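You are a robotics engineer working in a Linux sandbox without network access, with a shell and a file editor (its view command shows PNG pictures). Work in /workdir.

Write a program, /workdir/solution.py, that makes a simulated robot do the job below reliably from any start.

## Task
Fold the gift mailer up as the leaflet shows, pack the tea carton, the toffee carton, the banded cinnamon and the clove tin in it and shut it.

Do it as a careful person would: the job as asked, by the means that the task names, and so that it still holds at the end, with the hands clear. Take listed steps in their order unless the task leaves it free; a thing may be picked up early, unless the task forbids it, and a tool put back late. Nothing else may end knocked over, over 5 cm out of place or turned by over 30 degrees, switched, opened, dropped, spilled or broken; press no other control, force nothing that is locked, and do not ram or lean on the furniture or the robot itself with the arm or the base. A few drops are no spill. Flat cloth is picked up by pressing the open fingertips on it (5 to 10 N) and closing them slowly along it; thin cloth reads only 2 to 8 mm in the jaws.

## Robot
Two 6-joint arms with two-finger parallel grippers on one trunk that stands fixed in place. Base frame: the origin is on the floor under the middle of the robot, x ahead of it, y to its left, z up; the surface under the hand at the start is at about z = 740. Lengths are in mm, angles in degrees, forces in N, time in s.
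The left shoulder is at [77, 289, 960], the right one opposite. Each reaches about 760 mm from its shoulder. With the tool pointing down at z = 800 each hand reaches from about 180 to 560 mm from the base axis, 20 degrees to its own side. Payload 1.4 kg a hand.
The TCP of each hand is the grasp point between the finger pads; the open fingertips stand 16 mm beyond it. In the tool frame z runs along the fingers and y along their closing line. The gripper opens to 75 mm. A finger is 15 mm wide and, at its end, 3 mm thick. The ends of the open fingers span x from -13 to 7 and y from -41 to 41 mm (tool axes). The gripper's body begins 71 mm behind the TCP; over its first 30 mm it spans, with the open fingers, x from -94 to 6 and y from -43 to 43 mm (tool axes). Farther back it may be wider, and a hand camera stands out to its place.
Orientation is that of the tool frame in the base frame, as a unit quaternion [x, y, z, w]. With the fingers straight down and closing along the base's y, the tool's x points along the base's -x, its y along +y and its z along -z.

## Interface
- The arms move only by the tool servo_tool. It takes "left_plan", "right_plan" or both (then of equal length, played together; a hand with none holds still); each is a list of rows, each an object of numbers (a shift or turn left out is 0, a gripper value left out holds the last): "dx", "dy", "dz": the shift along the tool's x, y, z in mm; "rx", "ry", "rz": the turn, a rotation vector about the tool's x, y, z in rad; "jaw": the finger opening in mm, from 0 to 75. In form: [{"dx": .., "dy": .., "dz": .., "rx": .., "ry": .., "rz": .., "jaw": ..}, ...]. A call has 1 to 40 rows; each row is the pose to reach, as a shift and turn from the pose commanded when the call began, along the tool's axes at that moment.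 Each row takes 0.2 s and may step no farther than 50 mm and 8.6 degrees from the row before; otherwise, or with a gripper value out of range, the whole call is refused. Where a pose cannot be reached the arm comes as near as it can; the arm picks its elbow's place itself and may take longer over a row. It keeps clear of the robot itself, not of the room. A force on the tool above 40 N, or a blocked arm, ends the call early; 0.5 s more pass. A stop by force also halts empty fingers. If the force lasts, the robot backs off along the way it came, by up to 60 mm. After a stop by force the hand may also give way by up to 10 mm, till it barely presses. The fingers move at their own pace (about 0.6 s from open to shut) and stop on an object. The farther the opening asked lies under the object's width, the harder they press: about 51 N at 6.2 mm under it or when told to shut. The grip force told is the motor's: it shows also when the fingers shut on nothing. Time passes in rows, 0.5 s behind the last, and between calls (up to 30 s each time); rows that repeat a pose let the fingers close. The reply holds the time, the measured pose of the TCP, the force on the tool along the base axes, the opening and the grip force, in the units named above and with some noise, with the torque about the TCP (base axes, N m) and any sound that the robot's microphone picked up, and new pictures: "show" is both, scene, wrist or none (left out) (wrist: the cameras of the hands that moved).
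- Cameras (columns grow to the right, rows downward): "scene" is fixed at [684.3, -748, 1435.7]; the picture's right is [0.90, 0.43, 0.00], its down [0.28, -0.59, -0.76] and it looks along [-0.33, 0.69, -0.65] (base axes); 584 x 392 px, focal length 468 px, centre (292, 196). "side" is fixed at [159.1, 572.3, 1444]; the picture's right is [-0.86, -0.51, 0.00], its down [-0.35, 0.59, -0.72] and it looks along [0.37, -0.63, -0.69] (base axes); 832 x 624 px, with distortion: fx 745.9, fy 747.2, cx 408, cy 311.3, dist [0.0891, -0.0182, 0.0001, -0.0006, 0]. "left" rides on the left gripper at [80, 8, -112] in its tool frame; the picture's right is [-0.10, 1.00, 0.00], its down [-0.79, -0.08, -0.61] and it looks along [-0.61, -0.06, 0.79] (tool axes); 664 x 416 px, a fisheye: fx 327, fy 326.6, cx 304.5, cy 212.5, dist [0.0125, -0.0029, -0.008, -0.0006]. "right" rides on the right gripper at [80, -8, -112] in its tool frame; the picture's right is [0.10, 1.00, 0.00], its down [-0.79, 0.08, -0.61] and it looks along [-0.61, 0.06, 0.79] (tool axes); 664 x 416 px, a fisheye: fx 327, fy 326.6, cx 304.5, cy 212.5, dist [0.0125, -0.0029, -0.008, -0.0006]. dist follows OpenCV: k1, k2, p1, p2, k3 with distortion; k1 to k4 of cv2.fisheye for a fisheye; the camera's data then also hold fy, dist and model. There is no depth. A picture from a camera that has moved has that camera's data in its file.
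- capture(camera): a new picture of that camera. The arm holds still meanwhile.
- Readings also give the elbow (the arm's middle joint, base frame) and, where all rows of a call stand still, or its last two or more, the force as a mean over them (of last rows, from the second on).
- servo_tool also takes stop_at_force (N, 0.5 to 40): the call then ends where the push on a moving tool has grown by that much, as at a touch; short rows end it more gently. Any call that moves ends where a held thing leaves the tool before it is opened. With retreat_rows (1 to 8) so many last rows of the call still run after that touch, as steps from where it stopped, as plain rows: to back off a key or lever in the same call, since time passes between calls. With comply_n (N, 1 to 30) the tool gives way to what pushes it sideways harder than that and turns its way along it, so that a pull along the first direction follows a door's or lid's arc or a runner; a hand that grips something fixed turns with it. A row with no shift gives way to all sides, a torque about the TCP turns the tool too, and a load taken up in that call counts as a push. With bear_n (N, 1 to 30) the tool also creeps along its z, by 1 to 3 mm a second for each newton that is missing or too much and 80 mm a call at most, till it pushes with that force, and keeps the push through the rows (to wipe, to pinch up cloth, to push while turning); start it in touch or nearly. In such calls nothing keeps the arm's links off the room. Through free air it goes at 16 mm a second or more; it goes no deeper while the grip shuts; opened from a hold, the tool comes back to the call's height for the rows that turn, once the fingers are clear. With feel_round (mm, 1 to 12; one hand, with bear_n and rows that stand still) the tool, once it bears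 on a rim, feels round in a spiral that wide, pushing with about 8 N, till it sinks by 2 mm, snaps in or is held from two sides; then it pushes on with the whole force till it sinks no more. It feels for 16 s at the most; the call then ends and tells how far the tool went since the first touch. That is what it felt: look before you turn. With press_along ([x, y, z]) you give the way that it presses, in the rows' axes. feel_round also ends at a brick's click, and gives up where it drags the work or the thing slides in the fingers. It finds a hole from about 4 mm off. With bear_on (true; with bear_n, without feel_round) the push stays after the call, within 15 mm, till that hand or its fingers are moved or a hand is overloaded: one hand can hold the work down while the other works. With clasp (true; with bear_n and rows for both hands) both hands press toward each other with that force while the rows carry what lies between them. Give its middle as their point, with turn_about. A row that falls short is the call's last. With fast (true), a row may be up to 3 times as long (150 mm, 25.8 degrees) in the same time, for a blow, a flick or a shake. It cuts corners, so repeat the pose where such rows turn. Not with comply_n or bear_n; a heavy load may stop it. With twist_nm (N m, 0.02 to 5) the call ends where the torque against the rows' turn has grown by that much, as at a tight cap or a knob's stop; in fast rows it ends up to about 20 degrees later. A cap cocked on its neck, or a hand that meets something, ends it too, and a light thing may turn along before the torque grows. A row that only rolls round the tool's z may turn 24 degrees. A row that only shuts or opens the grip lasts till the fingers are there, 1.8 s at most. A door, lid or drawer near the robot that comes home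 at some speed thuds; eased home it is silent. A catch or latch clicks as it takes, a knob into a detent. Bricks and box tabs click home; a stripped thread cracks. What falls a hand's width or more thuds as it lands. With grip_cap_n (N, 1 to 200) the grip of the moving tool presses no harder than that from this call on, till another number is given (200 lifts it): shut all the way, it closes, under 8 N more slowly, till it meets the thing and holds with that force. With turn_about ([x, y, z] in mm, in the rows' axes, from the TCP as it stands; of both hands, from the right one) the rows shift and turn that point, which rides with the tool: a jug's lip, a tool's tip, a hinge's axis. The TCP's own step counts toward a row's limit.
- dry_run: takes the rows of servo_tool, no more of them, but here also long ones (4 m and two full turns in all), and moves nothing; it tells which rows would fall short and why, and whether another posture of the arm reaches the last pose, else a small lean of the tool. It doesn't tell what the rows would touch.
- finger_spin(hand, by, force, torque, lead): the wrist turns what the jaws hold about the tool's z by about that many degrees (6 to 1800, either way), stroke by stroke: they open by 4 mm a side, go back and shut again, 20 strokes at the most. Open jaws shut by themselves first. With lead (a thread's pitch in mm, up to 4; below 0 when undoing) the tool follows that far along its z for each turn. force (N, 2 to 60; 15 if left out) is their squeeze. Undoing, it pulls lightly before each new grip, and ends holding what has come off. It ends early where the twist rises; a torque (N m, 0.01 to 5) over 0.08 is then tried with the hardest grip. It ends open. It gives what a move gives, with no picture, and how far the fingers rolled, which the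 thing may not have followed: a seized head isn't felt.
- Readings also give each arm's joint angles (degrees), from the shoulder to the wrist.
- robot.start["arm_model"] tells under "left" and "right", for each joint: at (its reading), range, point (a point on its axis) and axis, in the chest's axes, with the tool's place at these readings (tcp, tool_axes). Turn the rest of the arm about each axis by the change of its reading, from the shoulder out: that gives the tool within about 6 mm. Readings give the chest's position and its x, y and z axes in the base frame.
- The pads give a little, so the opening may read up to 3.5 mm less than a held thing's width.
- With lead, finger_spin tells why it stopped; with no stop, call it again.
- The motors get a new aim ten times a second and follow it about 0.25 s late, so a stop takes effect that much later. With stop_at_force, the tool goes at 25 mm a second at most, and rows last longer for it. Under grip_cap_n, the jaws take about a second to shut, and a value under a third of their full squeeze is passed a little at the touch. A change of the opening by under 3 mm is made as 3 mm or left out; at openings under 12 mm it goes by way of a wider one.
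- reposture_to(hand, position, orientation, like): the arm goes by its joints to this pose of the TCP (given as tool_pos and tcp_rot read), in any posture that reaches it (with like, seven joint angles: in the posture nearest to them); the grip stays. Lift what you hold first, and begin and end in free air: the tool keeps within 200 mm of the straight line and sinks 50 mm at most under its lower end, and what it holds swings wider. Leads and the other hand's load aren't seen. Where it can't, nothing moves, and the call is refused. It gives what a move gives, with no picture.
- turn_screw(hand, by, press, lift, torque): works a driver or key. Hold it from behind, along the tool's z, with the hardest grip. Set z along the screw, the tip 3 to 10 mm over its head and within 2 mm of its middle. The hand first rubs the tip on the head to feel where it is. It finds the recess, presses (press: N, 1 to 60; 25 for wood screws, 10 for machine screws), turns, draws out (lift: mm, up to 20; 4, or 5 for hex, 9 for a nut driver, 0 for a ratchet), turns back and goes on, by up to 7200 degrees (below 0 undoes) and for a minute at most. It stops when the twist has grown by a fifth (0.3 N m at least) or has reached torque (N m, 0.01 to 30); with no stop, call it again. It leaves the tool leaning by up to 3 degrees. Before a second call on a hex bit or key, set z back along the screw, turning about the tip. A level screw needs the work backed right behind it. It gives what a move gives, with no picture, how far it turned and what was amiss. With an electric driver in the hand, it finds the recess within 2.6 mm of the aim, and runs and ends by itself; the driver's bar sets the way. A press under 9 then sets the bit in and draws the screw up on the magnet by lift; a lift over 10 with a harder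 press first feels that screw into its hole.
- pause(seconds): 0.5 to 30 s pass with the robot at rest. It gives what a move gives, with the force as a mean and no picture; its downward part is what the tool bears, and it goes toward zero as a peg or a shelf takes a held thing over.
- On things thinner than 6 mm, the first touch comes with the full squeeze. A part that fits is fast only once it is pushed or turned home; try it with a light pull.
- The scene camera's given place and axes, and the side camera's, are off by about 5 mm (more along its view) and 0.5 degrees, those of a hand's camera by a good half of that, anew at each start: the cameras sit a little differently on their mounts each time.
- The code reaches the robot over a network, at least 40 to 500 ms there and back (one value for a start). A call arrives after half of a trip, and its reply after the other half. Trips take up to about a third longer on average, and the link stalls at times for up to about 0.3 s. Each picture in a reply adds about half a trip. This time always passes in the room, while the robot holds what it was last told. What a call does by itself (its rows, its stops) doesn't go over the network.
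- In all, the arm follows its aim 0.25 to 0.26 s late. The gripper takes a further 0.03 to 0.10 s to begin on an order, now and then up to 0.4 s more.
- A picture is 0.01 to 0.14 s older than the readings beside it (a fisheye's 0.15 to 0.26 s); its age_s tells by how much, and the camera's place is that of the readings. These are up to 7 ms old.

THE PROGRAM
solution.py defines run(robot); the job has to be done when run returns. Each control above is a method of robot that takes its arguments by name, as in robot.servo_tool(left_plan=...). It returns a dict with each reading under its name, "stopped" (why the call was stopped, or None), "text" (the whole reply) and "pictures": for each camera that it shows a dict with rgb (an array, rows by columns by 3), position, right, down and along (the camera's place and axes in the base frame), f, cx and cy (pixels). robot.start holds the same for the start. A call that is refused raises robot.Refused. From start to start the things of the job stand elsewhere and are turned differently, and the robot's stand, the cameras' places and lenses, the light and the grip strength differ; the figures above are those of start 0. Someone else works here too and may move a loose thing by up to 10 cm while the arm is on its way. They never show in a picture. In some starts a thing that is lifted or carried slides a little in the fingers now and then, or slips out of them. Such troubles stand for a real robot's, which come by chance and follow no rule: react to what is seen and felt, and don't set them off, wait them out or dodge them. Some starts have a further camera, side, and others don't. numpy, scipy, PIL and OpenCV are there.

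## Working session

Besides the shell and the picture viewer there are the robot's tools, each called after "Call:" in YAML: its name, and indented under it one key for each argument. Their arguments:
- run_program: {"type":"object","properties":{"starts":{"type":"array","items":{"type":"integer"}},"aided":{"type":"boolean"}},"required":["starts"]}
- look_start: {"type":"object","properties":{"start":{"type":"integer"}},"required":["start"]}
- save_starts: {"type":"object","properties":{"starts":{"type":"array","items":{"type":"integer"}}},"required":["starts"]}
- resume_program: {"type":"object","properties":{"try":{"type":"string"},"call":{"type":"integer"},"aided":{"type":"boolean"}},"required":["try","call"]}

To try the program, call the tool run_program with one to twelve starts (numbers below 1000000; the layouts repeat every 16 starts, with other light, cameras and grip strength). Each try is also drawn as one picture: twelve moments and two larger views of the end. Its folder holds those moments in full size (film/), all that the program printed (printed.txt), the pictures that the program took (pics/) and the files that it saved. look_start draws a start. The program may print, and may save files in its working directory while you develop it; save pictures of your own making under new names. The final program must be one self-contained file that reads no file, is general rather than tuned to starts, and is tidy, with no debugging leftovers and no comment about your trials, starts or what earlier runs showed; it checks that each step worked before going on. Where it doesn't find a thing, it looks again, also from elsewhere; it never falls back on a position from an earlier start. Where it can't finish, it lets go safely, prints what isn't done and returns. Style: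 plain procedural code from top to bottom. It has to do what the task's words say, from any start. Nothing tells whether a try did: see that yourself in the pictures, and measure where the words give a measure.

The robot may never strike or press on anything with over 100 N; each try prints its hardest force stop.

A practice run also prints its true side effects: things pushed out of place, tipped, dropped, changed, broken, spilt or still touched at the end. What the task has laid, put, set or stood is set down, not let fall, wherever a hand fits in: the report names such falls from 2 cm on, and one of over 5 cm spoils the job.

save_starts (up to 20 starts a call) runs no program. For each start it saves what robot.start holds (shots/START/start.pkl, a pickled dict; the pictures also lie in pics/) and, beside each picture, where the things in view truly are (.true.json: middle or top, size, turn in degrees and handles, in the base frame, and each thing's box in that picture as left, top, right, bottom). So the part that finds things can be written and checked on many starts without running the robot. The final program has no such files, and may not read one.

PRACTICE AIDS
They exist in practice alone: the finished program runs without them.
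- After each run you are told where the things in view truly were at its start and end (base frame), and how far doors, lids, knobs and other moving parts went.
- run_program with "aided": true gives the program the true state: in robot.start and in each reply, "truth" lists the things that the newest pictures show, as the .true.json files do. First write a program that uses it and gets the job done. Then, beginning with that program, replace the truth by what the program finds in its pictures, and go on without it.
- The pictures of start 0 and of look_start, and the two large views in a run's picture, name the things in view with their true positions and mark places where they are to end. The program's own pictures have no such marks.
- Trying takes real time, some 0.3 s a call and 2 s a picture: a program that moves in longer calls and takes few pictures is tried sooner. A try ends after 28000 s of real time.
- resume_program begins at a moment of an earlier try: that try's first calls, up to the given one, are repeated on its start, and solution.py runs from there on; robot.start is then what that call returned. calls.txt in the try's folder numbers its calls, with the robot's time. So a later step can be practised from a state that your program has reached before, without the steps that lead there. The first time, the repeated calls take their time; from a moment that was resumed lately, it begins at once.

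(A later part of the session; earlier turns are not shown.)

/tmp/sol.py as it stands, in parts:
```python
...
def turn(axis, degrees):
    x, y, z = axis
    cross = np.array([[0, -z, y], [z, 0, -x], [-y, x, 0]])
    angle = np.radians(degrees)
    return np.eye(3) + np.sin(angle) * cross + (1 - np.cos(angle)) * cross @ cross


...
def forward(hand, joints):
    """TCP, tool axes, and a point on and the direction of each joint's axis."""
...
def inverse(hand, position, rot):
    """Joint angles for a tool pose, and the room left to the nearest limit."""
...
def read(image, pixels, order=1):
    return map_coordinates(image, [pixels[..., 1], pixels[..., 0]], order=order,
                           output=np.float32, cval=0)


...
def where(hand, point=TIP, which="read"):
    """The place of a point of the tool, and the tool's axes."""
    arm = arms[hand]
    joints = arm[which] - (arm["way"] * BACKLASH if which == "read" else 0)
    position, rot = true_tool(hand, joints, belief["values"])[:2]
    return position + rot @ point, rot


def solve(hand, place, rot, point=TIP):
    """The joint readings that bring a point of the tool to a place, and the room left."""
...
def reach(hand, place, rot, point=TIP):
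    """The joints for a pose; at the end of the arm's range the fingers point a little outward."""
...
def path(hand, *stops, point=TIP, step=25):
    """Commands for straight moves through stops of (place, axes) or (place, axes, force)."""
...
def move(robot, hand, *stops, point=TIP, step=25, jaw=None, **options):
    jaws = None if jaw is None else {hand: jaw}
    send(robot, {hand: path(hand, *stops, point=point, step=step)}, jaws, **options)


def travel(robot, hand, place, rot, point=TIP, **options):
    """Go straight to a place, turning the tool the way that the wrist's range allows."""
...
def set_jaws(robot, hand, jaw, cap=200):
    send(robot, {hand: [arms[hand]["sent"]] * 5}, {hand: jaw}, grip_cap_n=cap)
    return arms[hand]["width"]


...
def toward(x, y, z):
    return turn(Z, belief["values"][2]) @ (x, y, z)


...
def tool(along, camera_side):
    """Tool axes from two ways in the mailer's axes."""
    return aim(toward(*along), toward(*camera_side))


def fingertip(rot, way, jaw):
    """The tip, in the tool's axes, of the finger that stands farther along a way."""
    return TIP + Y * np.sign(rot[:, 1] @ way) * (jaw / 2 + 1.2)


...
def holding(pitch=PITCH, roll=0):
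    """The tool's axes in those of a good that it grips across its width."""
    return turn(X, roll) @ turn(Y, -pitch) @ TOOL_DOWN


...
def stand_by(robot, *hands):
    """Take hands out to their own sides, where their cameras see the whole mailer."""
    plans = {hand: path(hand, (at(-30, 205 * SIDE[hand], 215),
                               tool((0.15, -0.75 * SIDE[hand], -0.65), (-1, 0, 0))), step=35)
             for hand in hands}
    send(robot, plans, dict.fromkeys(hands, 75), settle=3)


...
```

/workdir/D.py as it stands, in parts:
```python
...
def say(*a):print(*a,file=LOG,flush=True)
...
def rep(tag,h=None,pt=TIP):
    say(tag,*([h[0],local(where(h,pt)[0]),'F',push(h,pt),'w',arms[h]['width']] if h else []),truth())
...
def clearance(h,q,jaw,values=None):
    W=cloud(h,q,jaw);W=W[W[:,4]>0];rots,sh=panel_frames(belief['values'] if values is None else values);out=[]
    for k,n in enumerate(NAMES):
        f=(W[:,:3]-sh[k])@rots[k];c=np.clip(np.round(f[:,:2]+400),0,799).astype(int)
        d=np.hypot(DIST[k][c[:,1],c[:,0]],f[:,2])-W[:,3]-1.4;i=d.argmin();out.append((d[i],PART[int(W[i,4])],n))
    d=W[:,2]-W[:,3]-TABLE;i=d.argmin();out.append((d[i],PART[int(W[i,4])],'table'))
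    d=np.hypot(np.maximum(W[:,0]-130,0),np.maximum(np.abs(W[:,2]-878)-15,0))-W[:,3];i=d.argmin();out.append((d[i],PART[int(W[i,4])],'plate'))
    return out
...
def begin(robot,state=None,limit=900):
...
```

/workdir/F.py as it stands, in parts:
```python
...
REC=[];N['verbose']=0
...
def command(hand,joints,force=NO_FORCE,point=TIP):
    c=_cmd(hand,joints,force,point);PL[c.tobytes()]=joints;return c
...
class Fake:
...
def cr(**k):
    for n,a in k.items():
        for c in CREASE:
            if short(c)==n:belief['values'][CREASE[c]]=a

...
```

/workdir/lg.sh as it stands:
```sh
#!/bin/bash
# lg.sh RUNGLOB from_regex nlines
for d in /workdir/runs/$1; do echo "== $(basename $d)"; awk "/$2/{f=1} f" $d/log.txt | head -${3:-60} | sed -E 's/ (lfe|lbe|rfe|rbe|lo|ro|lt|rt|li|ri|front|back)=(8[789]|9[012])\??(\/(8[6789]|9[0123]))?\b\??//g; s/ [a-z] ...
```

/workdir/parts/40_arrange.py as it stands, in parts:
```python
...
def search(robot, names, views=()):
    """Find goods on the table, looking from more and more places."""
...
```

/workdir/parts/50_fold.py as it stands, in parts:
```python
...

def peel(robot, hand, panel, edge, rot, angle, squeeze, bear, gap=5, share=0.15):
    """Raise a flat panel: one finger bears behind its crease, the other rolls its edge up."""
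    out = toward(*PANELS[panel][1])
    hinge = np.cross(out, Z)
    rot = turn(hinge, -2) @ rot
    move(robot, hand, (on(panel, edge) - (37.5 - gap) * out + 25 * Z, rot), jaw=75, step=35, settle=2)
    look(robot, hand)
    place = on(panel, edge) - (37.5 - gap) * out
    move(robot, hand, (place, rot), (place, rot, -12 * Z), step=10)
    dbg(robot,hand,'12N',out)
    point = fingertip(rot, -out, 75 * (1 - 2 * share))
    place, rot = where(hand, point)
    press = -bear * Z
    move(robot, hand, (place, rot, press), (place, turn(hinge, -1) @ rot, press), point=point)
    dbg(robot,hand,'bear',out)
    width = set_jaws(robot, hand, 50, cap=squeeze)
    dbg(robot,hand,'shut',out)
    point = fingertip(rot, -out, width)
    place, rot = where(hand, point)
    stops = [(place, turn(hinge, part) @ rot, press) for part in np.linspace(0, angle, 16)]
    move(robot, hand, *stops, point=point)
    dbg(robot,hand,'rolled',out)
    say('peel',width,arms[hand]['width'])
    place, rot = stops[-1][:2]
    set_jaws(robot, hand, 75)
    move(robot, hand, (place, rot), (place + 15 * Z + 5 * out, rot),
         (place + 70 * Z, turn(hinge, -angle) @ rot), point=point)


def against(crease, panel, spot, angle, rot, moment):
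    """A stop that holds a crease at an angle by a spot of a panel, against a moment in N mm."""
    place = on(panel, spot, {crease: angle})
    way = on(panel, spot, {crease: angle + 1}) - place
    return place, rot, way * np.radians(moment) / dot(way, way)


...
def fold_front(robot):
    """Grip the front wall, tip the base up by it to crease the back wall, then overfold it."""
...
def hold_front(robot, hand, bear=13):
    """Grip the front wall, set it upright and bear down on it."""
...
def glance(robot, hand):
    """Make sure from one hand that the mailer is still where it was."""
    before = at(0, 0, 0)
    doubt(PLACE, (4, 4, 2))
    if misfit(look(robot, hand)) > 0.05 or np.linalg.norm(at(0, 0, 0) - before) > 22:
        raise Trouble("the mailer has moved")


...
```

```bash
cd /workdir && grep '!!' runs/077_start0/log.txt | cut -c1-700; grep -n '!!' runs/074_start*/log.txt | cut -c1-260; cat runs/075*/log.txt | cut -c1-200 | head -30; sed -n '/SAVED straighten/,/SAVED raise_edges/p' runs/074_start0/log.txt | cut -c1-250; tail -3 runs/077_start0/calls.txt | cut -c1-1500
```

```text
!! servo_tool None right hand out of reach, approached as far as the arm can: row 6 (row 6: the arm would meet the robot's body; short by 5.0 mm and 1.0 degrees) | right joints allow a turn about the tool's z of: [40.0, 0.0]
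runs/074_start0/log.txt:35:!! servo_tool stopped in row 35 (right hand): the force on the tool passed its limit at 40 N (the readings are from after the stop); the commanded pose is now the measured one right joints allow a turn about the tool's z of: [70.0, -
runs/074_start6/log.txt:55:!! servo_tool None right hand out of reach, approached as far as the arm can: row 10 (row 10: the arm would meet the robot's body; short by 5.0 mm and 0.0 degrees) | right joints allow a turn about the tool's z of: [60.0, 0.0]
!! dry_run None right hand would fall short: row 25, 26, 27, 28, 29, 30, 31, 32, 33, 34, 35 (row 25: the arm would meet the robot's body; short by 6.0 mm and 0.0 degrees; no clear posture reaches the 
peel -20 75 x 222 short 6.0 (np.float64(41.66066007263691), 'body', 'plate') (np.float64(41.66066007263691), 'body', 'plate')
!! dry_run None right hand would fall short: row 25, 26, 27, 28, 29, 30, 31, 32, 33, 34, 35 (row 25: the arm would meet the robot's body; short by 6.0 mm and 0.0 degrees; no clear posture reaches the 
peel -20 0 x 222 short 6.0 (np.float64(41.66066007263691), 'body', 'plate') (np.float64(41.66066007263691), 'body', 'plate')
!! dry_run None right hand would fall short: row 25, 26, 27, 28, 29, 30, 31, 32, 33, 34, 35 (row 25: the arm would meet the robot's body; short by 6.0 mm and 0.0 degrees; no clear posture reaches the 
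peel 10 75 x 222 short 6.0 (np.float64(32.892553229817196), 'finger', 'plate') (np.float64(32.892553229817196), 'finger', 'plate')
!! dry_run None right hand would fall short: row 25, 26, 27, 28, 29, 30, 31, 32, 33, 34, 35 (row 25: the arm would meet the robot's body; short by 6.0 mm and 0.0 degrees; no clear posture reaches the 
peel 10 0 x 222 short 6.0 (np.float64(32.892553229817196), 'finger', 'plate') (np.float64(41.00000000001165), 'body', 'plate')
!! dry_run None right hand would fall short: row 25, 26, 27, 28, 29, 30, 31, 32, 33, 34, 35 (row 25: the arm would meet the robot's body; short by 5.0 mm and 0.0 degrees; no clear posture reaches the 
peel 50 75 x 222 short 5.0 (np.float64(32.22727272729293), 'finger', 'plate') (np.float64(32.22727272729293), 'finger', 'plate')
!! dry_run None right hand would fall short: row 25, 26, 27, 28, 29, 30, 31, 32, 33, 34, 35 (row 25: the arm would meet the robot's body; short by 5.0 mm and 0.0 degrees; no clear posture reaches the 
peel 50 0 x 222 short 5.0 (np.float64(32.22727272729293), 'finger', 'plate') (np.float64(44.89705504075147), 'body', 'plate')
!! dry_run None right hand would fall short: row 21, 22, 23, 24, 25, 26, 27, 28, 29, 30, 31, 32, 33, 34, 35 (row 21: the arm would meet the robot's body; short by 5.0 mm and 0.0 degrees; no clear post
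scoop 10 75 x 246 short 5.0 (np.float64(35.90076494494485), 'finger', 'plate') (np.float64(35.90076494494485), 'finger', 'plate')
!! dry_run None right hand would fall short: row 21, 22, 23, 24, 25, 26, 27, 28, 29, 30, 31, 32, 33, 34, 35 (row 21: the arm would meet the robot's body; short by 5.0 mm and 0.0 degrees; no clear post
scoop 10 0 x 246 short 5.0 (np.float64(35.90076494494485), 'finger', 'plate') (np.float64(38.62208660965186), 'body', 'plate')
!! dry_run None right hand would fall short: row 22, 23, 24, 25, 26, 27, 28, 29, 30, 31, 32, 33, 34, 35 (row 22: the arm would meet the robot's body; short by 3.0 mm and 0.0 degrees; no clear posture 
scoop 50 75 x 240 short 3.0 (np.float64(27.574969889508765), 'finger', 'plate') (np.float64(27.574969889508765), 'finger', 'plate')
!! dry_run None right hand would fall short: row 22, 23, 24, 25, 26, 27, 28, 29, 30, 31, 32, 33, 34, 35 (row 22: the arm would meet the robot's body; short by 3.0 mm and 0.0 degrees; no clear posture 
scoop 50 0 x 240 short 3.0 (np.float64(27.574969889508765), 'finger', 'plate') (np.float64(35.222838037383575), 'body', 'plate')
!! dry_run None right hand would fall short: row 15, 16, 17, 18, 19, 20, 21, 22, 23, 24, 25, 26, 27, 28, 29, 30, 31, 32, 33, 34, 35 (row 15: the arm would meet the robot's body; short by 8.0 mm and 0.
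cam 0 75 x 282 short 8.0 (np.float64(16.043953850458976), 'cam', 'plate') (np.float64(16.043953850458976), 'cam', 'plate')
!! dry_run None right hand would fall short: row 15, 16, 17, 18, 19, 20, 21, 22, 23, 24, 25, 26, 27, 28, 29, 30, 31, 32, 33, 34, 35 (row 15: the arm would meet the robot's body; short by 8.0 mm and 0.
cam 0 0 x 282 short 8.0 (np.float64(16.043953850458976), 'cam', 'plate') (np.float64(16.043953850458976), 'cam', 'plate')
!! dry_run None right hand would fall short: row 7, 8, 9, 10, 11, 12, 13, 14, 15, 16, 17, 18, 19, 20, 21, 22, 23, 24, 25, 26, 27, 28, 29, 30, 31, 32, 33, 34, 35 (row 7: the arm would meet the other ar
cam right hand would fall short: row 7, 8, 9, 10, 11, 12, 13, 14, 15, 16, 17, 18, 19, 20, 21, 22, 23, 24, 25, 26, 27, 28, 29, 30, 31, 32, 33, 34, 35 (row 7: the arm would meet the other arm; short by 
!! dry_run None right hand would fall short: row 7, 8, 9, 10, 11, 12, 13, 14, 15, 16, 17, 18, 19, 20, 21, 22, 23, 24, 25, 26, 27, 28, 29, 30, 31, 32, 33, 34, 35 (row 7: the arm would meet the other ar
cam right hand would fall short: row 7, 8, 9, 10, 11, 12, 13, 14, 15, 16, 17, 18, 19, 20, 21, 22, 23, 24, 25, 26, 27, 28, 29, 30, 31, 32, 33, 34, 35 (row 7: the arm would meet the other arm; short by 
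SAVED straighten call 74 t 151.9 [392 -14 1][389.9 -15.7   0.7]
  fit ['15le', '16ri'] 917 0.25 mis 0.001 [392 -14 1][390.2 -15.8   0.6]
  fit ['17le'] 258 0.4 mis 0.002 [392 -14 1][390.4 -15.7   0.6]
  fit ['18le'] 442 0.24 mis 0.002 [390 -12 1][388.7 -14.5   1.1] li=22/21
  fit ['19ri'] 337 0.33 mis 0.003 [390 -12 1][388.5 -14.4   1.1] li=22/21
  fit ['20ri'] 451 0.28 mis 0.001 [389 -13 1][388.3 -14.5   1. ] li=22/21 ri=22/21
  fit ['21ri'] 286 0.32 mis 0.005 [389 -13 1][387.5 -14.3   1. ] li=22/22 ri=22/21
  fit ['22ri'] 307 0.38 mis 0.005 [386 -15 1][383.6 -15.2   0.8] front=0/2 li=22/22 ri=22/21
SAVED raise_edges call 107 t 251.9 [386 -15 1][383.6 -15.2   0.8] front=0/2 li=22/22 ri=22/21
110 256.9 s servo_tool
111 257.2 s capture
112 259.3 s servo_tool
```

```bash
cd /workdir && cat > /tmp/t14.py <<'E'
import sys;sys.path.insert(0,'/workdir')
from F import *
D.say=lambda *a:0;D.glance=lambda *a:0
r=Fake(384,-15,0);stand_by(r,'left','right');REC.clear()
h='right'
for tilt in(.45,.3,.2,.1,0):
  for bear in(17,25):
    rot=tool((0,tilt,-1),(0,-1,0));out=toward(-1,0,0)
    place=on('front',(-119.2,-45,0))-32.5*out
    q=reach(h,place,rot);arms[h]['planned']=q;arms[h]['way']=np.zeros(6)
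    pt=fingertip(rot,-out,75);c=command(h,q,-bear*Z,pt)
    p,R=forward(h,c)[:2];print(tilt,bear,q,c-q,p+R@TIP,R[:,2]*100,clearance(h,c,75)[-1])
E
python /tmp/t14.py
```

```text
0.45 17 [ 40.7  26.6 129.6   7.5  71.9 -46.7] [0.  4.2 2.8 7.2 0.2 1.5] [ 241.9 -107.4  711.9] [-17.3  25.7 -95.1] (np.float64(86.95282497905258), 'finger', 'plate')
0.45 25 [ 40.7  26.6 129.6   7.5  71.9 -46.7] [ 0.   6.2  4.1 10.6  0.3  2.3] [ 215.3 -130.2  704.3] [-25.6  18.4 -94.9] (np.float64(74.99262494319325), 'body', 'plate')
0.3 17 [ 43.9  29.1 123.6  15.6  78.  -44.9] [ 0.   4.2  2.6  5.  -1.8  1.1] [248.7 -98.1 714.2] [-16.5  17.  -97.2] (np.float64(91.71998499370353), 'body', 'plate')
0.3 25 [ 43.9  29.1 123.6  15.6  78.  -44.9] [ 0.   6.2  3.9  7.3 -2.6  1.6] [ 225.5 -116.5  705.9] [-24.2  11.5 -96.3] (np.float64(81.33271232897832), 'body', 'plate')
0.2 17 [ 46.   31.5 118.9  21.4  82.2 -43.4] [ 0.   4.2  2.5  3.2 -3.1  0.7] [253.8 -90.2 714.7] [-15.7  11.  -98.1] (np.float64(95.19559941004042), 'body', 'plate')
0.2 25 [ 46.   31.5 118.9  21.4  82.2 -43.4] [ 0.   6.2  3.7  4.7 -4.5  1.1] [ 232.9 -104.8  705.6] [-23.    7.  -97.1] (np.float64(86.5234402860432), 'body', 'plate')
0.1 17 [ 48.1  34.5 113.7  27.5  86.2 -41.8] [ 0.   4.2  2.4  1.3 -4.4  0.4] [259.1 -81.2 714.1] [-14.7   4.9 -98.8] (np.float64(99.03003033396713), 'body', 'plate')
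0.1 25 [ 48.1  34.5 113.7  27.5  86.2 -41.8] [ 0.   6.1  3.5  1.9 -6.4  0.6] [240.6 -91.8 703.8] [-21.5   2.6 -97.6] (np.float64(92.30140987946159), 'body', 'plate')
0 17 [ 50.   38.1 108.1  33.8  90.  -40. ] [ 0.   4.2  2.2 -0.7 -5.5  0. ] [264.3 -71.7 712.2] [-13.6  -1.2 -99.1] (np.float64(103.14261533962963), 'body', 'plate')
0 25 [ 50.   38.1 108.1  33.8  90.  -40. ] [ 0.   6.1  3.2 -1.1 -8.2  0. ] [248.1 -77.9 700.3] [-20.   -1.7 -98. ] (np.float64(98.55152210934295), 'body', 'plate')
```

```bash
cd /workdir && cat > solution.py <<'E'
import sys; sys.path.insert(0,'/workdir')
from D import *
import D
def run(robot):
    raw=robot;robot=begin(robot,limit=300);h='right'
    travel(robot,'left',np.array([300,400,1000.]),holding(10))
    for name,rot in(('vert',tool((0,0,-1),(0,-1,0))),('cmd',tool((-.22,.05,-1),(0,-1,0))),('scoop',turn(Y,-12)@tool((0,.8,-1),(0,-1,0))),('cam',holding(5))):
      for z in(-45,0,50):
        out=[]
        for y in(60,0,-60,-100,-140,-180,-220,-260):
            rows=[]
            for x in np.r_[420,np.arange(330,100,-6)]:
                q=inverse(h,np.array([x,y,TABLE+z])-rot@TIP,rot)[0];rows.append((x,q))
            r=raw.dry_run(right_plan=[dict(zip(("dx","dy","dz","rx","ry","rz"),gap(h,arms[h]['sent'],q).tolist()),jaw=75.) for x,q in rows])
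            m=re.search(r'row (\d+):([^;]*); short by ([\d.]+)',r['text'])
            out.append(f"{y}:{rows[int(m[1])-1][0]+float(m[3]):.0f}{'' if 'body' in m[2] else '('+m[2][-14:]+')'}" if m else f'{y}:-')
        say(name,z,' '.join(out))
E
```

```text
(no output)
```

Call:
run_program:
  starts: [0]

```text
start 0: the program ran to its end; ended at 28 s after 97 calls; force stops 0; side effects: none; picture: runs/078_start0/film.png
truly, at the start (base frame, mm): gift mailer middle [407.0, -79.0, 741.0], turned -86.0 degrees; tea carton middle [349.0, 224.0, 750.0], turned -67.0 degrees; gift mailer inside top [411.0, -79.0, 743.0], turned -86.0 degrees; toffee carton middle [481.0, 204.0, 749.0], turned -55.0 degrees; banded cinnamon middle [443.0, -408.0, 749.0], turned 21.0 degrees; clove tin middle [331.0, -341.0, 749.0], turned -28.0 degrees; gift mailer left front ear middle [312.0, 40.0, 741.0], turned to -0.0 degrees (shut 90.0, open 0.0); gift mailer left wall top middle [396.0, 90.0, 741.0], turned to 0.0 degrees (shut 90.0, open 0.0); gift mailer left inner wall middle [394.0, 124.0, 741.0], turned to 0.0 degrees (shut 90.0, open 0.0); gift mailer left outer wall middle [398.0, 55.0, 741.0], turned to -0.0 degrees (shut 90.0, open 0.0); gift mailer right front ear middle [329.0, -210.0, 741.0], turned to -0.0 degrees (shut 90.0, open 0.0); gift mailer left back ear middle [485.0, 51.0, 741.0], turned to 0.0 degrees (shut 90.0, open 0.0); gift mailer right outer wall middle [416.0, -214.0, 741.0], turned to -0.0 degrees (shut 90.0, open 0.0); gift mailer right wall top middle [418.0, -249.0, 741.0], turned to 0.0 degrees (shut 90.0, open 0.0); gift mailer right inner wall middle [420.0, -283.0, 741.0], turned to 0.0 degrees (shut 90.0, open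 0.0); gift mailer front wall middle [319.0, -85.0, 741.0], turned to 0.0 degrees (shut 90.0, open 0.0)
truly, at the end (base frame, mm): gift mailer middle [407.0, -79.0, 741.0], turned -86.0 degrees; tea carton middle [349.0, 224.0, 750.0], turned -67.0 degrees; gift mailer inside top [411.0, -79.0, 743.0], turned -86.0 degrees; toffee carton middle [481.0, 204.0, 749.0], turned -55.0 degrees; banded cinnamon middle [443.0, -408.0, 749.0], turned 21.0 degrees; clove tin middle [331.0, -341.0, 749.0], turned -28.0 degrees; gift mailer right front ear middle [329.0, -210.0, 741.0], turned to -0.0 degrees (shut 90.0, open 0.0); gift mailer right outer wall middle [416.0, -214.0, 741.0], turned to -0.0 degrees (shut 90.0, open 0.0); gift mailer right wall top middle [418.0, -249.0, 741.0], turned to 0.0 degrees (shut 90.0, open 0.0); gift mailer right inner wall middle [420.0, -283.0, 741.0], turned to 0.0 degrees (shut 90.0, open 0.0); gift mailer front wall middle [319.0, -85.0, 741.0], turned to 0.0 degrees (shut 90.0, open 0.0); gift mailer right back ear middle [501.0, -198.0, 741.0], turned to 0.0 degrees (shut 90.0, open 0.0); gift mailer back wall middle [495.0, -74.0, 741.0], turned to -0.0 degrees (shut 90.0, open 0.0); gift mailer left front ear middle [312.0, 40.0, 741.0], turned to -0.0 degrees (shut 90.0, open 0.0); gift mailer right lid wing middle [589.0, -183.0, 741.0], turned to 0.0 degrees (shut 90.0, open 0.0); gift mailer left outer wall middle [398.0, 55.0, 741.0], turned to -0.0 degrees (shut 90.0, open 0.0)
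truly, parts that move: gift mailer left front ear turns from 90 (shut) to 0 (open) degrees: -0 at the start, -0 to -0 on the way, -0 at the end; gift mailer left wall top turns from 90 (shut) to 0 (open) degrees: 0 at the start, 0 to 0 on the way, 0 at the end; gift mailer left inner wall turns from 90 (shut) to 0 (open) degrees: 0 at the start, 0 to 0 on the way, 0 at the end; gift mailer left outer wall turns from 90 (shut) to 0 (open) degrees: -0 at the start, -0 to -0 on the way, -0 at the end; gift mailer right front ear turns from 90 (shut) to 0 (open) degrees: -0 at the start, -0 to -0 on the way, -0 at the end; gift mailer left back ear turns from 90 (shut) to 0 (open) degrees: 0 at the start, 0 to 0 on the way, 0 at the end; gift mailer right outer wall turns from 90 (shut) to 0 (open) degrees: -0 at the start, -0 to -0 on the way, -0 at the end; gift mailer right wall top turns from 90 (shut) to 0 (open) degrees: 0 at the start, 0 to 0 on the way, 0 at the end
```

```bash
cd /workdir && cat runs/078_start0/log.txt
```

```text
   mv [300. 400. 260.] l [299.1 401.  258. ] F [-0.  -0.3  1.5] w 75.0 est [0. 0. 0.]
vert -45 60:207 0:207 -60:207 -100:207 -140:207 -180:207 -220:207 -260:207
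vert 0 60:227 0:227 -60:227 -100:227 -140:227 -180:227 -220:227 -260:227
vert 50 60:225 0:225 -60:225 -100:226 -140:226 -180:226 -220:226 -260:226
cmd -45 60:206 0:206 -60:206 -100:206 -140:206 -180:206 -220:206 -260:207
cmd 0 60:210 0:210 -60:210 -100:211 -140:211 -180:211 -220:211 -260:211
cmd 50 60:208 0:208 -60:208 -100:208 -140:208 -180:208 -220:208 -260:209
scoop -45 60:251 0:251 -60:251 -100:251 -140:251 -180:251 -220:251 -260:251
scoop 0 60:251 0:251 -60:251 -100:251 -140:251 -180:251 -220:251 -260:251
scoop 50 60:242 0:243 -60:243 -100:243 -140:243 -180:243 -220:243 -260:243
cam -45 60:279 0:279 -60:279 -100:279 -140:279 -180:279 -220:279 -260:279
cam 0 60:268 0:268 -60:268 -100:269 -140:269 -180:269 -220:269 -260:269
cam 50 60:178 0:178 -60:178 -100:179 -140:178 -180:178 -220:178 -260:222
```

```bash
cd /workdir && cat > /tmp/t14.py <<'E'
import sys;sys.path.insert(0,'/workdir')
from F import *
D.say=lambda *a:0;D.glance=lambda *a:0
h='right'
for x0,y0,yaw in((384,-15,0),(400,20,0),(350,0,0),(320,0,20),(320,40,20),(320,0,30)):
 r=Fake(x0,y0,yaw);stand_by(r,'left','right');REC.clear()
 for v in(-45,-70):
  for tilt in(.2,0):
    rot=tool((0,tilt,-1),(0,-1,0));out=toward(-1,0,0);hinge=np.cross(out,Z)
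    place=on('front',(-119.2,v,0))-32.5*out
    pt=fingertip(rot,-out,66);p0=place+rot@(pt-TIP);s=''
    for a in(0,15,30,44):
        q,room=solve(h,p0,turn(hinge,a)@rot,pt);arms[h]['planned']=q;arms[h]['way']=np.zeros(6)
        c=command(h,q,-24*Z,pt);p,R=forward(h,c)[:2]
        s+=f' | {a}: room {room:.0f} q4 {c[3]:.0f} x {(p+R@TIP)[0]:.0f} pl {clearance(h,c,75)[-1][0]:.0f}'
    print(x0,y0,yaw,v,tilt,s)
E
python /tmp/t14.py
```

```text
384 -15 0 -45 0.2  | 0: room 56 q4 26 x 238 pl 89 | 15: room 47 q4 38 x 275 pl 129 | 30: room 26 q4 51 x 315 pl 175 | 44: room 3 q4 67 x 345 pl 184
384 -15 0 -45 0  | 0: room 54 q4 32 x 253 pl 100 | 15: room 36 q4 45 x 286 pl 138 | 30: room 16 q4 58 x 322 pl 179 | 44: room -8 q4 75 x 349 pl 159
384 -15 0 -70 0.2  | 0: room 51 q4 24 x 237 pl 87 | 15: room 48 q4 37 x 276 pl 127 | 30: room 27 q4 50 x 317 pl 175 | 44: room 5 q4 64 x 348 pl 196
384 -15 0 -70 0  | 0: room 57 q4 30 x 252 pl 98 | 15: room 38 q4 42 x 286 pl 136 | 30: room 18 q4 55 x 323 pl 179 | 44: room -4 q4 71 x 352 pl 175
400 20 0 -45 0.2  | 0: room 62 q4 30 x 253 pl 106 | 15: room 42 q4 43 x 289 pl 146 | 30: room 20 q4 57 x 327 pl 191 | 44: room -7 q4 77 x 357 pl 156
400 20 0 -45 0  | 0: room 49 q4 38 x 267 pl 118 | 15: room 30 q4 51 x 300 pl 155 | 30: room 7 q4 66 x 335 pl 163 | 44: room -43 q4 88 x 369 pl 121
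400 20 0 -70 0.2  | 0: room 61 q4 28 x 252 pl 104 | 15: room 44 q4 41 x 289 pl 144 | 30: room 22 q4 55 x 329 pl 191 | 44: room -3 q4 73 x 359 pl 172
400 20 0 -70 0  | 0: room 52 q4 35 x 267 pl 116 | 15: room 33 q4 48 x 300 pl 153 | 30: room 11 q4 63 x 336 pl 180 | 44: room -18 q4 85 x 364 pl 139
350 0 0 -45 0.2  | 0: room 53 q4 23 x 211 pl 60 | 15: room 51 q4 34 x 243 pl 99 | 30: room 32 q4 46 x 281 pl 142 | 44: room 11 q4 60 x 310 pl 182
350 0 0 -45 0  | 0: room 55 q4 30 x 224 pl 71 | 15: room 39 q4 41 x 254 pl 109 | 30: room 21 q4 53 x 288 pl 146 | 44: room -0 q4 68 x 315 pl 164
350 0 0 -70 0.2  | 0: room 48 q4 21 x 210 pl 58 | 15: room 52 q4 33 x 244 pl 97 | 30: room 33 q4 45 x 283 pl 142 | 44: room 12 q4 58 x 314 pl 183
350 0 0 -70 0  | 0: room 58 q4 28 x 224 pl 69 | 15: room 41 q4 39 x 255 pl 107 | 30: room 23 q4 51 x 290 pl 146 | 44: room 3 q4 64 x 318 pl 179
320 0 20 -45 0.2  | 0: room 46 q4 24 x 201 pl 37 | 15: room 46 q4 38 x 239 pl 71 | 30: room 24 q4 51 x 277 pl 115 | 44: room 2 q4 65 x 305 pl 157
320 0 20 -45 0  | 0: room 54 q4 28 x 208 pl 41 | 15: room 40 q4 41 x 241 pl 76 | 30: room 19 q4 55 x 275 pl 112 | 44: room -3 q4 69 x 302 pl 152
320 0 20 -70 0.2  | 0: room 44 q4 24 x 208 pl 43 | 15: room 46 q4 38 x 247 pl 77 | 30: room 24 q4 51 x 287 pl 123 | 44: room 3 q4 64 x 316 pl 166
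320 0 20 -70 0  | 0: room 50 q4 27 x 214 pl 45 | 15: room 41 q4 40 x 249 pl 79 | 30: room 20 q4 53 x 285 pl 119 | 44: room -1 q4 67 x 312 pl 159
320 40 20 -45 0.2  | 0: room 55 q4 27 x 203 pl 42 | 15: room 44 q4 41 x 237 pl 75 | 30: room 21 q4 55 x 274 pl 116 | 44: room -3 q4 72 x 301 pl 152
320 40 20 -45 0  | 0: room 56 q4 32 x 209 pl 46 | 15: room 35 q4 45 x 240 pl 81 | 30: room 13 q4 60 x 273 pl 115 | 44: room -12 q4 78 x 299 pl 124
320 40 20 -70 0.2  | 0: room 51 q4 26 x 209 pl 47 | 15: room 44 q4 40 x 246 pl 80 | 30: room 21 q4 54 x 284 pl 124 | 44: room -2 q4 70 x 312 pl 165
320 40 20 -70 0  | 0: room 58 q4 30 x 216 pl 50 | 15: room 37 q4 44 x 248 pl 84 | 30: room 15 q4 58 x 283 pl 121 | 44: room -8 q4 74 x 309 pl 142
320 0 30 -45 0.2  | 0: room 46 q4 27 x 213 pl 41 | 15: room 42 q4 42 x 252 pl 75 | 30: room 19 q4 55 x 290 pl 119 | 44: room -3 q4 70 x 316 pl 161
320 0 30 -45 0  | 0: room 52 q4 29 x 216 pl 38 | 15: room 39 q4 43 x 250 pl 75 | 30: room 16 q4 57 x 284 pl 112 | 44: room -6 q4 72 x 310 pl 151
320 0 30 -70 0.2  | 0: room 41 q4 28 x 223 pl 51 | 15: room 39 q4 42 x 264 pl 85 | 30: room 19 q4 55 x 303 pl 131 | 44: room -3 q4 70 x 330 pl 173
320 0 30 -70 0  | 0: room 48 q4 28 x 225 pl 46 | 15: room 40 q4 42 x 261 pl 82 | 30: room 17 q4 56 x 297 pl 122 | 44: room -5 q4 71 x 323 pl 162
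```

```bash
cd /workdir && cp runs/077_start0/solution.py solution.py && sed -i 's/(-119.2,-45,0),tool((0,.45,-1)/(-119.2,-65,0),tool((0,.12,-1)/; s/((10,25,0),(12,25,.08),(15,27,.08))/((10,23,0),(8,23,.04),(13,26,.04))/' solution.py
```

```text
(no output)
```

Call:
resume_program:
  try: "074_start0"
  call: 107
  aided: true

```text
start 0: the program ran to its end; ended at 287 s after 23 calls; force stops 0; side effects: none; picture: runs/079_start0/film.png
truly, at the start (base frame, mm): gift mailer middle [407.0, -79.0, 741.0], turned -86.0 degrees; tea carton middle [349.0, 224.0, 750.0], turned -67.0 degrees; gift mailer inside top [411.0, -79.0, 743.0], turned -86.0 degrees; toffee carton middle [481.0, 204.0, 749.0], turned -55.0 degrees; banded cinnamon middle [443.0, -408.0, 749.0], turned 21.0 degrees; clove tin middle [331.0, -341.0, 749.0], turned -28.0 degrees; gift mailer left front ear middle [312.0, 40.0, 741.0], turned to -0.0 degrees (shut 90.0, open 0.0); gift mailer left wall top middle [396.0, 90.0, 741.0], turned to 0.0 degrees (shut 90.0, open 0.0); gift mailer left inner wall middle [394.0, 124.0, 741.0], turned to 0.0 degrees (shut 90.0, open 0.0); gift mailer left outer wall middle [398.0, 55.0, 741.0], turned to -0.0 degrees (shut 90.0, open 0.0); gift mailer right front ear middle [329.0, -210.0, 741.0], turned to -0.0 degrees (shut 90.0, open 0.0); gift mailer left back ear middle [485.0, 51.0, 741.0], turned to 0.0 degrees (shut 90.0, open 0.0); gift mailer right outer wall middle [416.0, -214.0, 741.0], turned to -0.0 degrees (shut 90.0, open 0.0); gift mailer right wall top middle [418.0, -249.0, 741.0], turned to 0.0 degrees (shut 90.0, open 0.0); gift mailer right inner wall middle [420.0, -283.0, 741.0], turned to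 0.0 degrees (shut 90.0, open 0.0); gift mailer front wall middle [319.0, -85.0, 741.0], turned to 0.0 degrees (shut 90.0, open 0.0)
truly, at the end (base frame, mm): gift mailer middle [379.0, -18.0, 742.0], turned -90.0 degrees; tea carton middle [356.0, 388.0, 750.0], turned 0.0 degrees; gift mailer inside top [383.0, -18.0, 743.0], turned -90.0 degrees; toffee carton middle [474.0, 386.0, 749.0], turned 1.0 degrees; banded cinnamon middle [443.0, -408.0, 749.0], turned 21.0 degrees; clove tin middle [352.0, -484.0, 749.0], turned 51.0 degrees; gift mailer right front ear middle [294.0, -143.0, 750.0], turned to 0.1 degrees (shut 90.0, open 0.0); gift mailer front wall middle [293.0, -18.0, 750.0], turned to 16.3 degrees (shut 90.0, open 0.0); gift mailer right outer wall middle [380.0, -153.0, 742.0], turned to 0.2 degrees (shut 90.0, open 0.0); gift mailer right wall top middle [380.0, -187.0, 742.0], turned to -0.7 degrees (shut 90.0, open 0.0); gift mailer right inner wall middle [380.0, -219.0, 753.0], turned to 22.4 degrees (shut 90.0, open 0.0); gift mailer right back ear middle [466.0, -142.0, 742.0], turned to 0.3 degrees (shut 90.0, open 0.0); gift mailer back wall middle [468.0, -17.0, 742.0], turned to -0.1 degrees (shut 90.0, open 0.0); gift mailer left front ear middle [293.0, 107.0, 750.0], turned to 0.0 degrees (shut 90.0, open 0.0); gift mailer left inner wall middle [379.0, 184.0, 753.0], turned to 21.5 degrees (shut 90.0, open 0.0); gift mailer left wall top middle [379.0, 152.0, 742.0], turned to 0.7 degrees (shut 90.0, open 0.0)
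truly, parts that move: gift mailer left front ear turns from 90 (shut) to 0 (open) degrees: -0 at the start, -0 to -0 on the way, 0 at the end; gift mailer left wall top turns from 90 (shut) to 0 (open) degrees: 0 at the start, 0 to 0.7 on the way, 0.7 at the end; gift mailer left inner wall turns from 90 (shut) to 0 (open) degrees: 0 at the start, 0 to 21.5 on the way, 21.5 at the end; gift mailer left outer wall turns from 90 (shut) to 0 (open) degrees: -0 at the start, -0 to 0.1 on the way, 0.1 at the end; gift mailer right front ear turns from 90 (shut) to 0 (open) degrees: -0 at the start, -0 to 0.1 on the way, 0.1 at the end; gift mailer left back ear turns from 90 (shut) to 0 (open) degrees: 0 at the start, 0 to 0 on the way, 0 at the end; gift mailer right outer wall turns from 90 (shut) to 0 (open) degrees: -0 at the start, -0 to 0.4 on the way, 0.2 at the end; gift mailer right wall top turns from 90 (shut) to 0 (open) degrees: 0 at the start, -0.7 to 0 on the way, -0.7 at the end
```

```bash
cd /workdir && ./lg.sh '079_start0' . 70 220 | sed 's/ li=.*//'
```

```text
== 079_start0
TRY 10 23 0
f 23ri 237 0.25 mis 0.005 [386 -15 1][383.7 -15.3 0.8]
12N in [-50.2 -66.2 2.2] out [-127.5 -66. 0.1] w 75.0 F [ 0.1 -0.1 -12.1] [386 -15 1]
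bear in [-55.9 -68.2 -0.6] out [-133.3 -68.1 -1.7] w 75.0 F [ -3.3 0.4 -23.8] [386 -15 1]
shut in [-61.9 -68.8 -0.6] out [-128.5 -68.2 -1.6] w 64.2 F [ -3.5 0.4 -22.5] [383 -16 0]
rolled 3 in [-59.6 -68. 0.1] out [-126.1 -67.5 1.7] w 64.2 F [ -3.7 0.9 -24.8] [383 -16 0] front=3
rolled 6 in [-58.8 -67.3 0.5] out [-125.3 -66.7 5.5] w 64.2 F [ -3.7 0.8 -24.6] [383 -16 0] front=6
rolled 9 in [-58.3 -67.5 0.4] out [-124.1 -66.9 8.4] w 63.9 F [ -3.8 0.9 -23.5] [383 -16 0] front=9
rolled 12 in [-57.9 -66.7 0.3] out [-123.2 -66.2 11.6] w 63.9 F [ -3.7 0.9 -23.3] [383 -16 0] front=12
rolled 18 in [-59.8 -67.1 0.4] out [-120.9 -66.7 17.9] w 61.2 F [ -3.5 0.8 -22.7] [383 -16 0] front=18
rolled 44 in [-58.6 -68.3 -0.3] out [-104.1 -67.8 40.7] w 58.8 F [ -3.6 0.7 -23.5] [383 -16 1] front=44
end r [-95. -67.6 68.3] F [ 0.5 -0.1 -1.5] w 74.7 [379 -18 0] front=16
```

```bash
cd /workdir && python - <<'E'
s=open('parts/50_fold.py').read()
a=s.index('def peel');b=s.index('def against')
s=s[:a]+'''def peel(robot, hand, panel, edge, rot, angle, squeeze):
    """Raise a flat panel: one finger bears behind its crease, the other rolls its edge up."""
    out = toward(*PANELS[panel][1])
    hinge, press = np.cross(out, Z), -(11 + 1.15 * squeeze) * Z - 1.5 * out
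    rot = turn(hinge, -2) @ rot
    move(robot, hand, (on(panel, edge) - 32.5 * out + 25 * Z, rot), jaw=75, step=35, settle=2)
    glance(robot, hand)
    place = on(panel, edge) - 32.5 * out
    move(robot, hand, (place, rot), (place, rot, -12 * Z), step=10)
    point = fingertip(rot, -out, 75)
    place, rot = where(hand, point)
    move(robot, hand, (place, rot, press), (place, turn(hinge, -1) @ rot, press), point=point)
    point = fingertip(rot, -out, set_jaws(robot, hand, 50, cap=squeeze))
    rep('shut',hand)
    place, rot = where(hand, point)
    stops = [(place, turn(hinge, part) @ rot, press) for part in np.linspace(0, angle, 16)]
    move(robot, hand, *stops, point=point)
    rep('rolled',hand)
    held = arms[hand]["width"] > 52.5
    place, rot = stops[-1][:2]
    set_jaws(robot, hand, 75)
    move(robot, hand, (place, rot), (place + 15 * Z + 5 * out, rot),
         (place + 70 * Z, turn(hinge, -angle) @ rot), point=point)
    return held


'''+s[b:]
open('parts/50_fold.py','w').write(s)
E
cat > /tmp/t14.py <<'E'
import sys;sys.path.insert(0,'/workdir')
from F import *
D.say=lambda *a:0;D.glance=lambda *a:0
def pl(tag):
  for h in SIDE:
    R=[x for x in REC if x[0]==h]
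    if R:
      m=min(R,key=lambda x:x[3][-1][0]);k=min(R,key=lambda x:x[1])
      print('  ',tag,h,f"plate {m[3][-1][0]:.0f}{m[3][-1][1][0]}", 'room',round(k[1]),k[2],'apart',round(min(x[4] for x in R)),'xcmd',round(XC[h]),'pitched',PI[h]);XC[h]=999;PI[h]=0
  REC.clear()
XC={'left':999,'right':999};PI={'left':0,'right':0}
_c=D.command
def cmd(h,j,force=NO_FORCE,point=TIP):
    c=_c(h,j,force,point);p,R=forward(h,c)[:2];XC[h]=min(XC[h],min((p+R@(TIP+s*39*Y))[0] for s in(1,-1)));return c
D.command=cmd
_r=D.reach
def rc(h,place,rot,point=TIP):
    q=_r(h,place,rot,point);PI[h]=max(PI[h],round(np.degrees(Rotation.from_matrix(forward(h,q)[1]@rot.T).magnitude())));return q
D.reach=rc
for cx,cy,yaw in((437,0,0),(420,-25,0),(454,25,0),(359,0,25),(359,0,35),(359,-30,35),(359,30,35),(384,0,20),(400,0,12)):
  c=np.array([cx,cy,0])-turn(Z,yaw)@CENTRE;print(c[:2],yaw)
  r=Fake(c[0],c[1],yaw);
  try:
    stand_by(r,'left','right');pl('sb')
    peel(r,'right','front',(-119.2,-65,0),tool((0,.12,-1),(0,-1,0)),44,10);stand_by(r,'right');pl('front')
    cr(front=16);fold_front(r);pl('fold');cr(front=88);stand_by(r,'left','right');REC.clear();hold_front(r,'right',0);pl('carry')
  except Trouble as e:print('  ',e)
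E
python /tmp/t14.py
```

```text
[392.   0.] 0
   sb left plate 157c room 20 4 apart 356 xcmd 313 pitched 0
   sb right plate 157c room 20 4 apart 356 xcmd 313 pitched 0
   front right plate 96b room 3 4 apart 139 xcmd 219 pitched 2
   fold left plate 160c room 22 4 apart 40 xcmd 330 pitched 0
   fold right plate 92f room 19 4 apart 36 xcmd 257 pitched 0
   carry right plate 135c room 32 4 apart 233 xcmd 290 pitched 0
[375. -25.] 0
   sb left plate 147c room 20 4 apart 356 xcmd 312 pitched 0
   sb right plate 145c room 20 4 apart 356 xcmd 312 pitched 0
   front right plate 79b room 8 4 apart 141 xcmd 204 pitched 0
   fold left plate 148c room 24 4 apart 40 xcmd 314 pitched 0
   fold right plate 75f room 23 4 apart 36 xcmd 240 pitched 0
   carry right plate 120c room 26 4 apart 233 xcmd 272 pitched 0
[409.  25.] 0
   sb left plate 172c room 20 4 apart 356 xcmd 314 pitched 0
   sb right plate 169c room 20 4 apart 356 xcmd 314 pitched 0
   front right plate 113b room 3 4 apart 140 xcmd 235 pitched 6
   fold left plate 173c room 19 4 apart 40 xcmd 347 pitched 0
   fold right plate 109f room 15 4 apart 36 xcmd 274 pitched 0
   carry right plate 150c room 37 4 apart 233 xcmd 307 pitched 0
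[318.2 -19. ] 25
   sb left plate 62f room 21 4 apart 355 xcmd 193 pitched 0
   sb right plate 180c room 3 4 apart 355 xcmd 307 pitched 4
   front right plate 36b room 3 4 apart 163 xcmd 184 pitched 4
   fold left plate 49c room 22 3 apart 39 xcmd 206 pitched 0
   fold right plate 40f room 3 4 apart 37 xcmd 210 pitched 2
   carry right plate 94f room 4 4 apart 233 xcmd 244 pitched 4
[322.1 -25.8] 35
   sb left plate 47f room 18 3 apart 353 xcmd 166 pitched 0
   sb right plate 182c room 3 4 apart 353 xcmd 309 pitched 14
   front right plate 47b room 3 4 apart 170 xcmd 206 pitched 14
   fold left plate 33c room 18 3 apart 42 xcmd 177 pitched 0
   fold right plate 60f room 3 4 apart 36 xcmd 229 pitched 10
   carry right plate 117f room 3 6 apart 233 xcmd 269 pitched 14
[322.1 -55.8] 35
   sb left plate 47f room 19 3 apart 352 xcmd 165 pitched 0
   sb right plate 182c room 4 4 apart 352 xcmd 309 pitched 18
   front right plate 46b room 3 4 apart 170 xcmd 205 pitched 18
   fold left plate 34c room 19 3 apart 42 xcmd 177 pitched 0
   fold right plate 60f room 3 4 apart 33 xcmd 229 pitched 8
   carry right plate 117f room 3 4 apart 233 xcmd 268 pitched 20
[322.1   4.2] 35
   sb left plate 46f room 14 2 apart 354 xcmd 164 pitched 0
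   sb right plate 182c room 3 4 apart 354 xcmd 309 pitched 12
   front right plate 49b room 3 4 apart 169 xcmd 207 pitched 12
   fold left plate 33c room 18 3 apart 42 xcmd 177 pitched 0
   fold right plate 60f room 3 4 apart 37 xcmd 230 pitched 10
   carry right plate 113f room 3 6 apart 233 xcmd 264 pitched 12
[341.7 -15.4] 20
   sb left plate 90f room 21 4 apart 356 xcmd 167 pitched 0
   sb right plate 179c room 5 4 apart 356 xcmd 308 pitched 2
   front right plate 55b room 3 4 apart 158 xcmd 197 pitched 2
   fold left plate 71c room 28 3 apart 39 xcmd 250 pitched 0
   fold right plate 56f room 3 4 apart 37 xcmd 226 pitched 2
   carry right plate 110f room 6 4 apart 233 xcmd 261 pitched 2
[356.   -9.4] 12
   sb left plate 116c room 20 4 apart 356 xcmd 231 pitched 0
   sb right plate 177c room 14 4 apart 356 xcmd 310 pitched 0
   front right plate 66b room 4 4 apart 150 xcmd 199 pitched 2
   fold left plate 99c room 37 4 apart 40 xcmd 278 pitched 0
   fold right plate 62f room 9 4 apart 36 xcmd 231 pitched 0
   carry right plate 115f room 15 4 apart 233 xcmd 265 pitched 0
```

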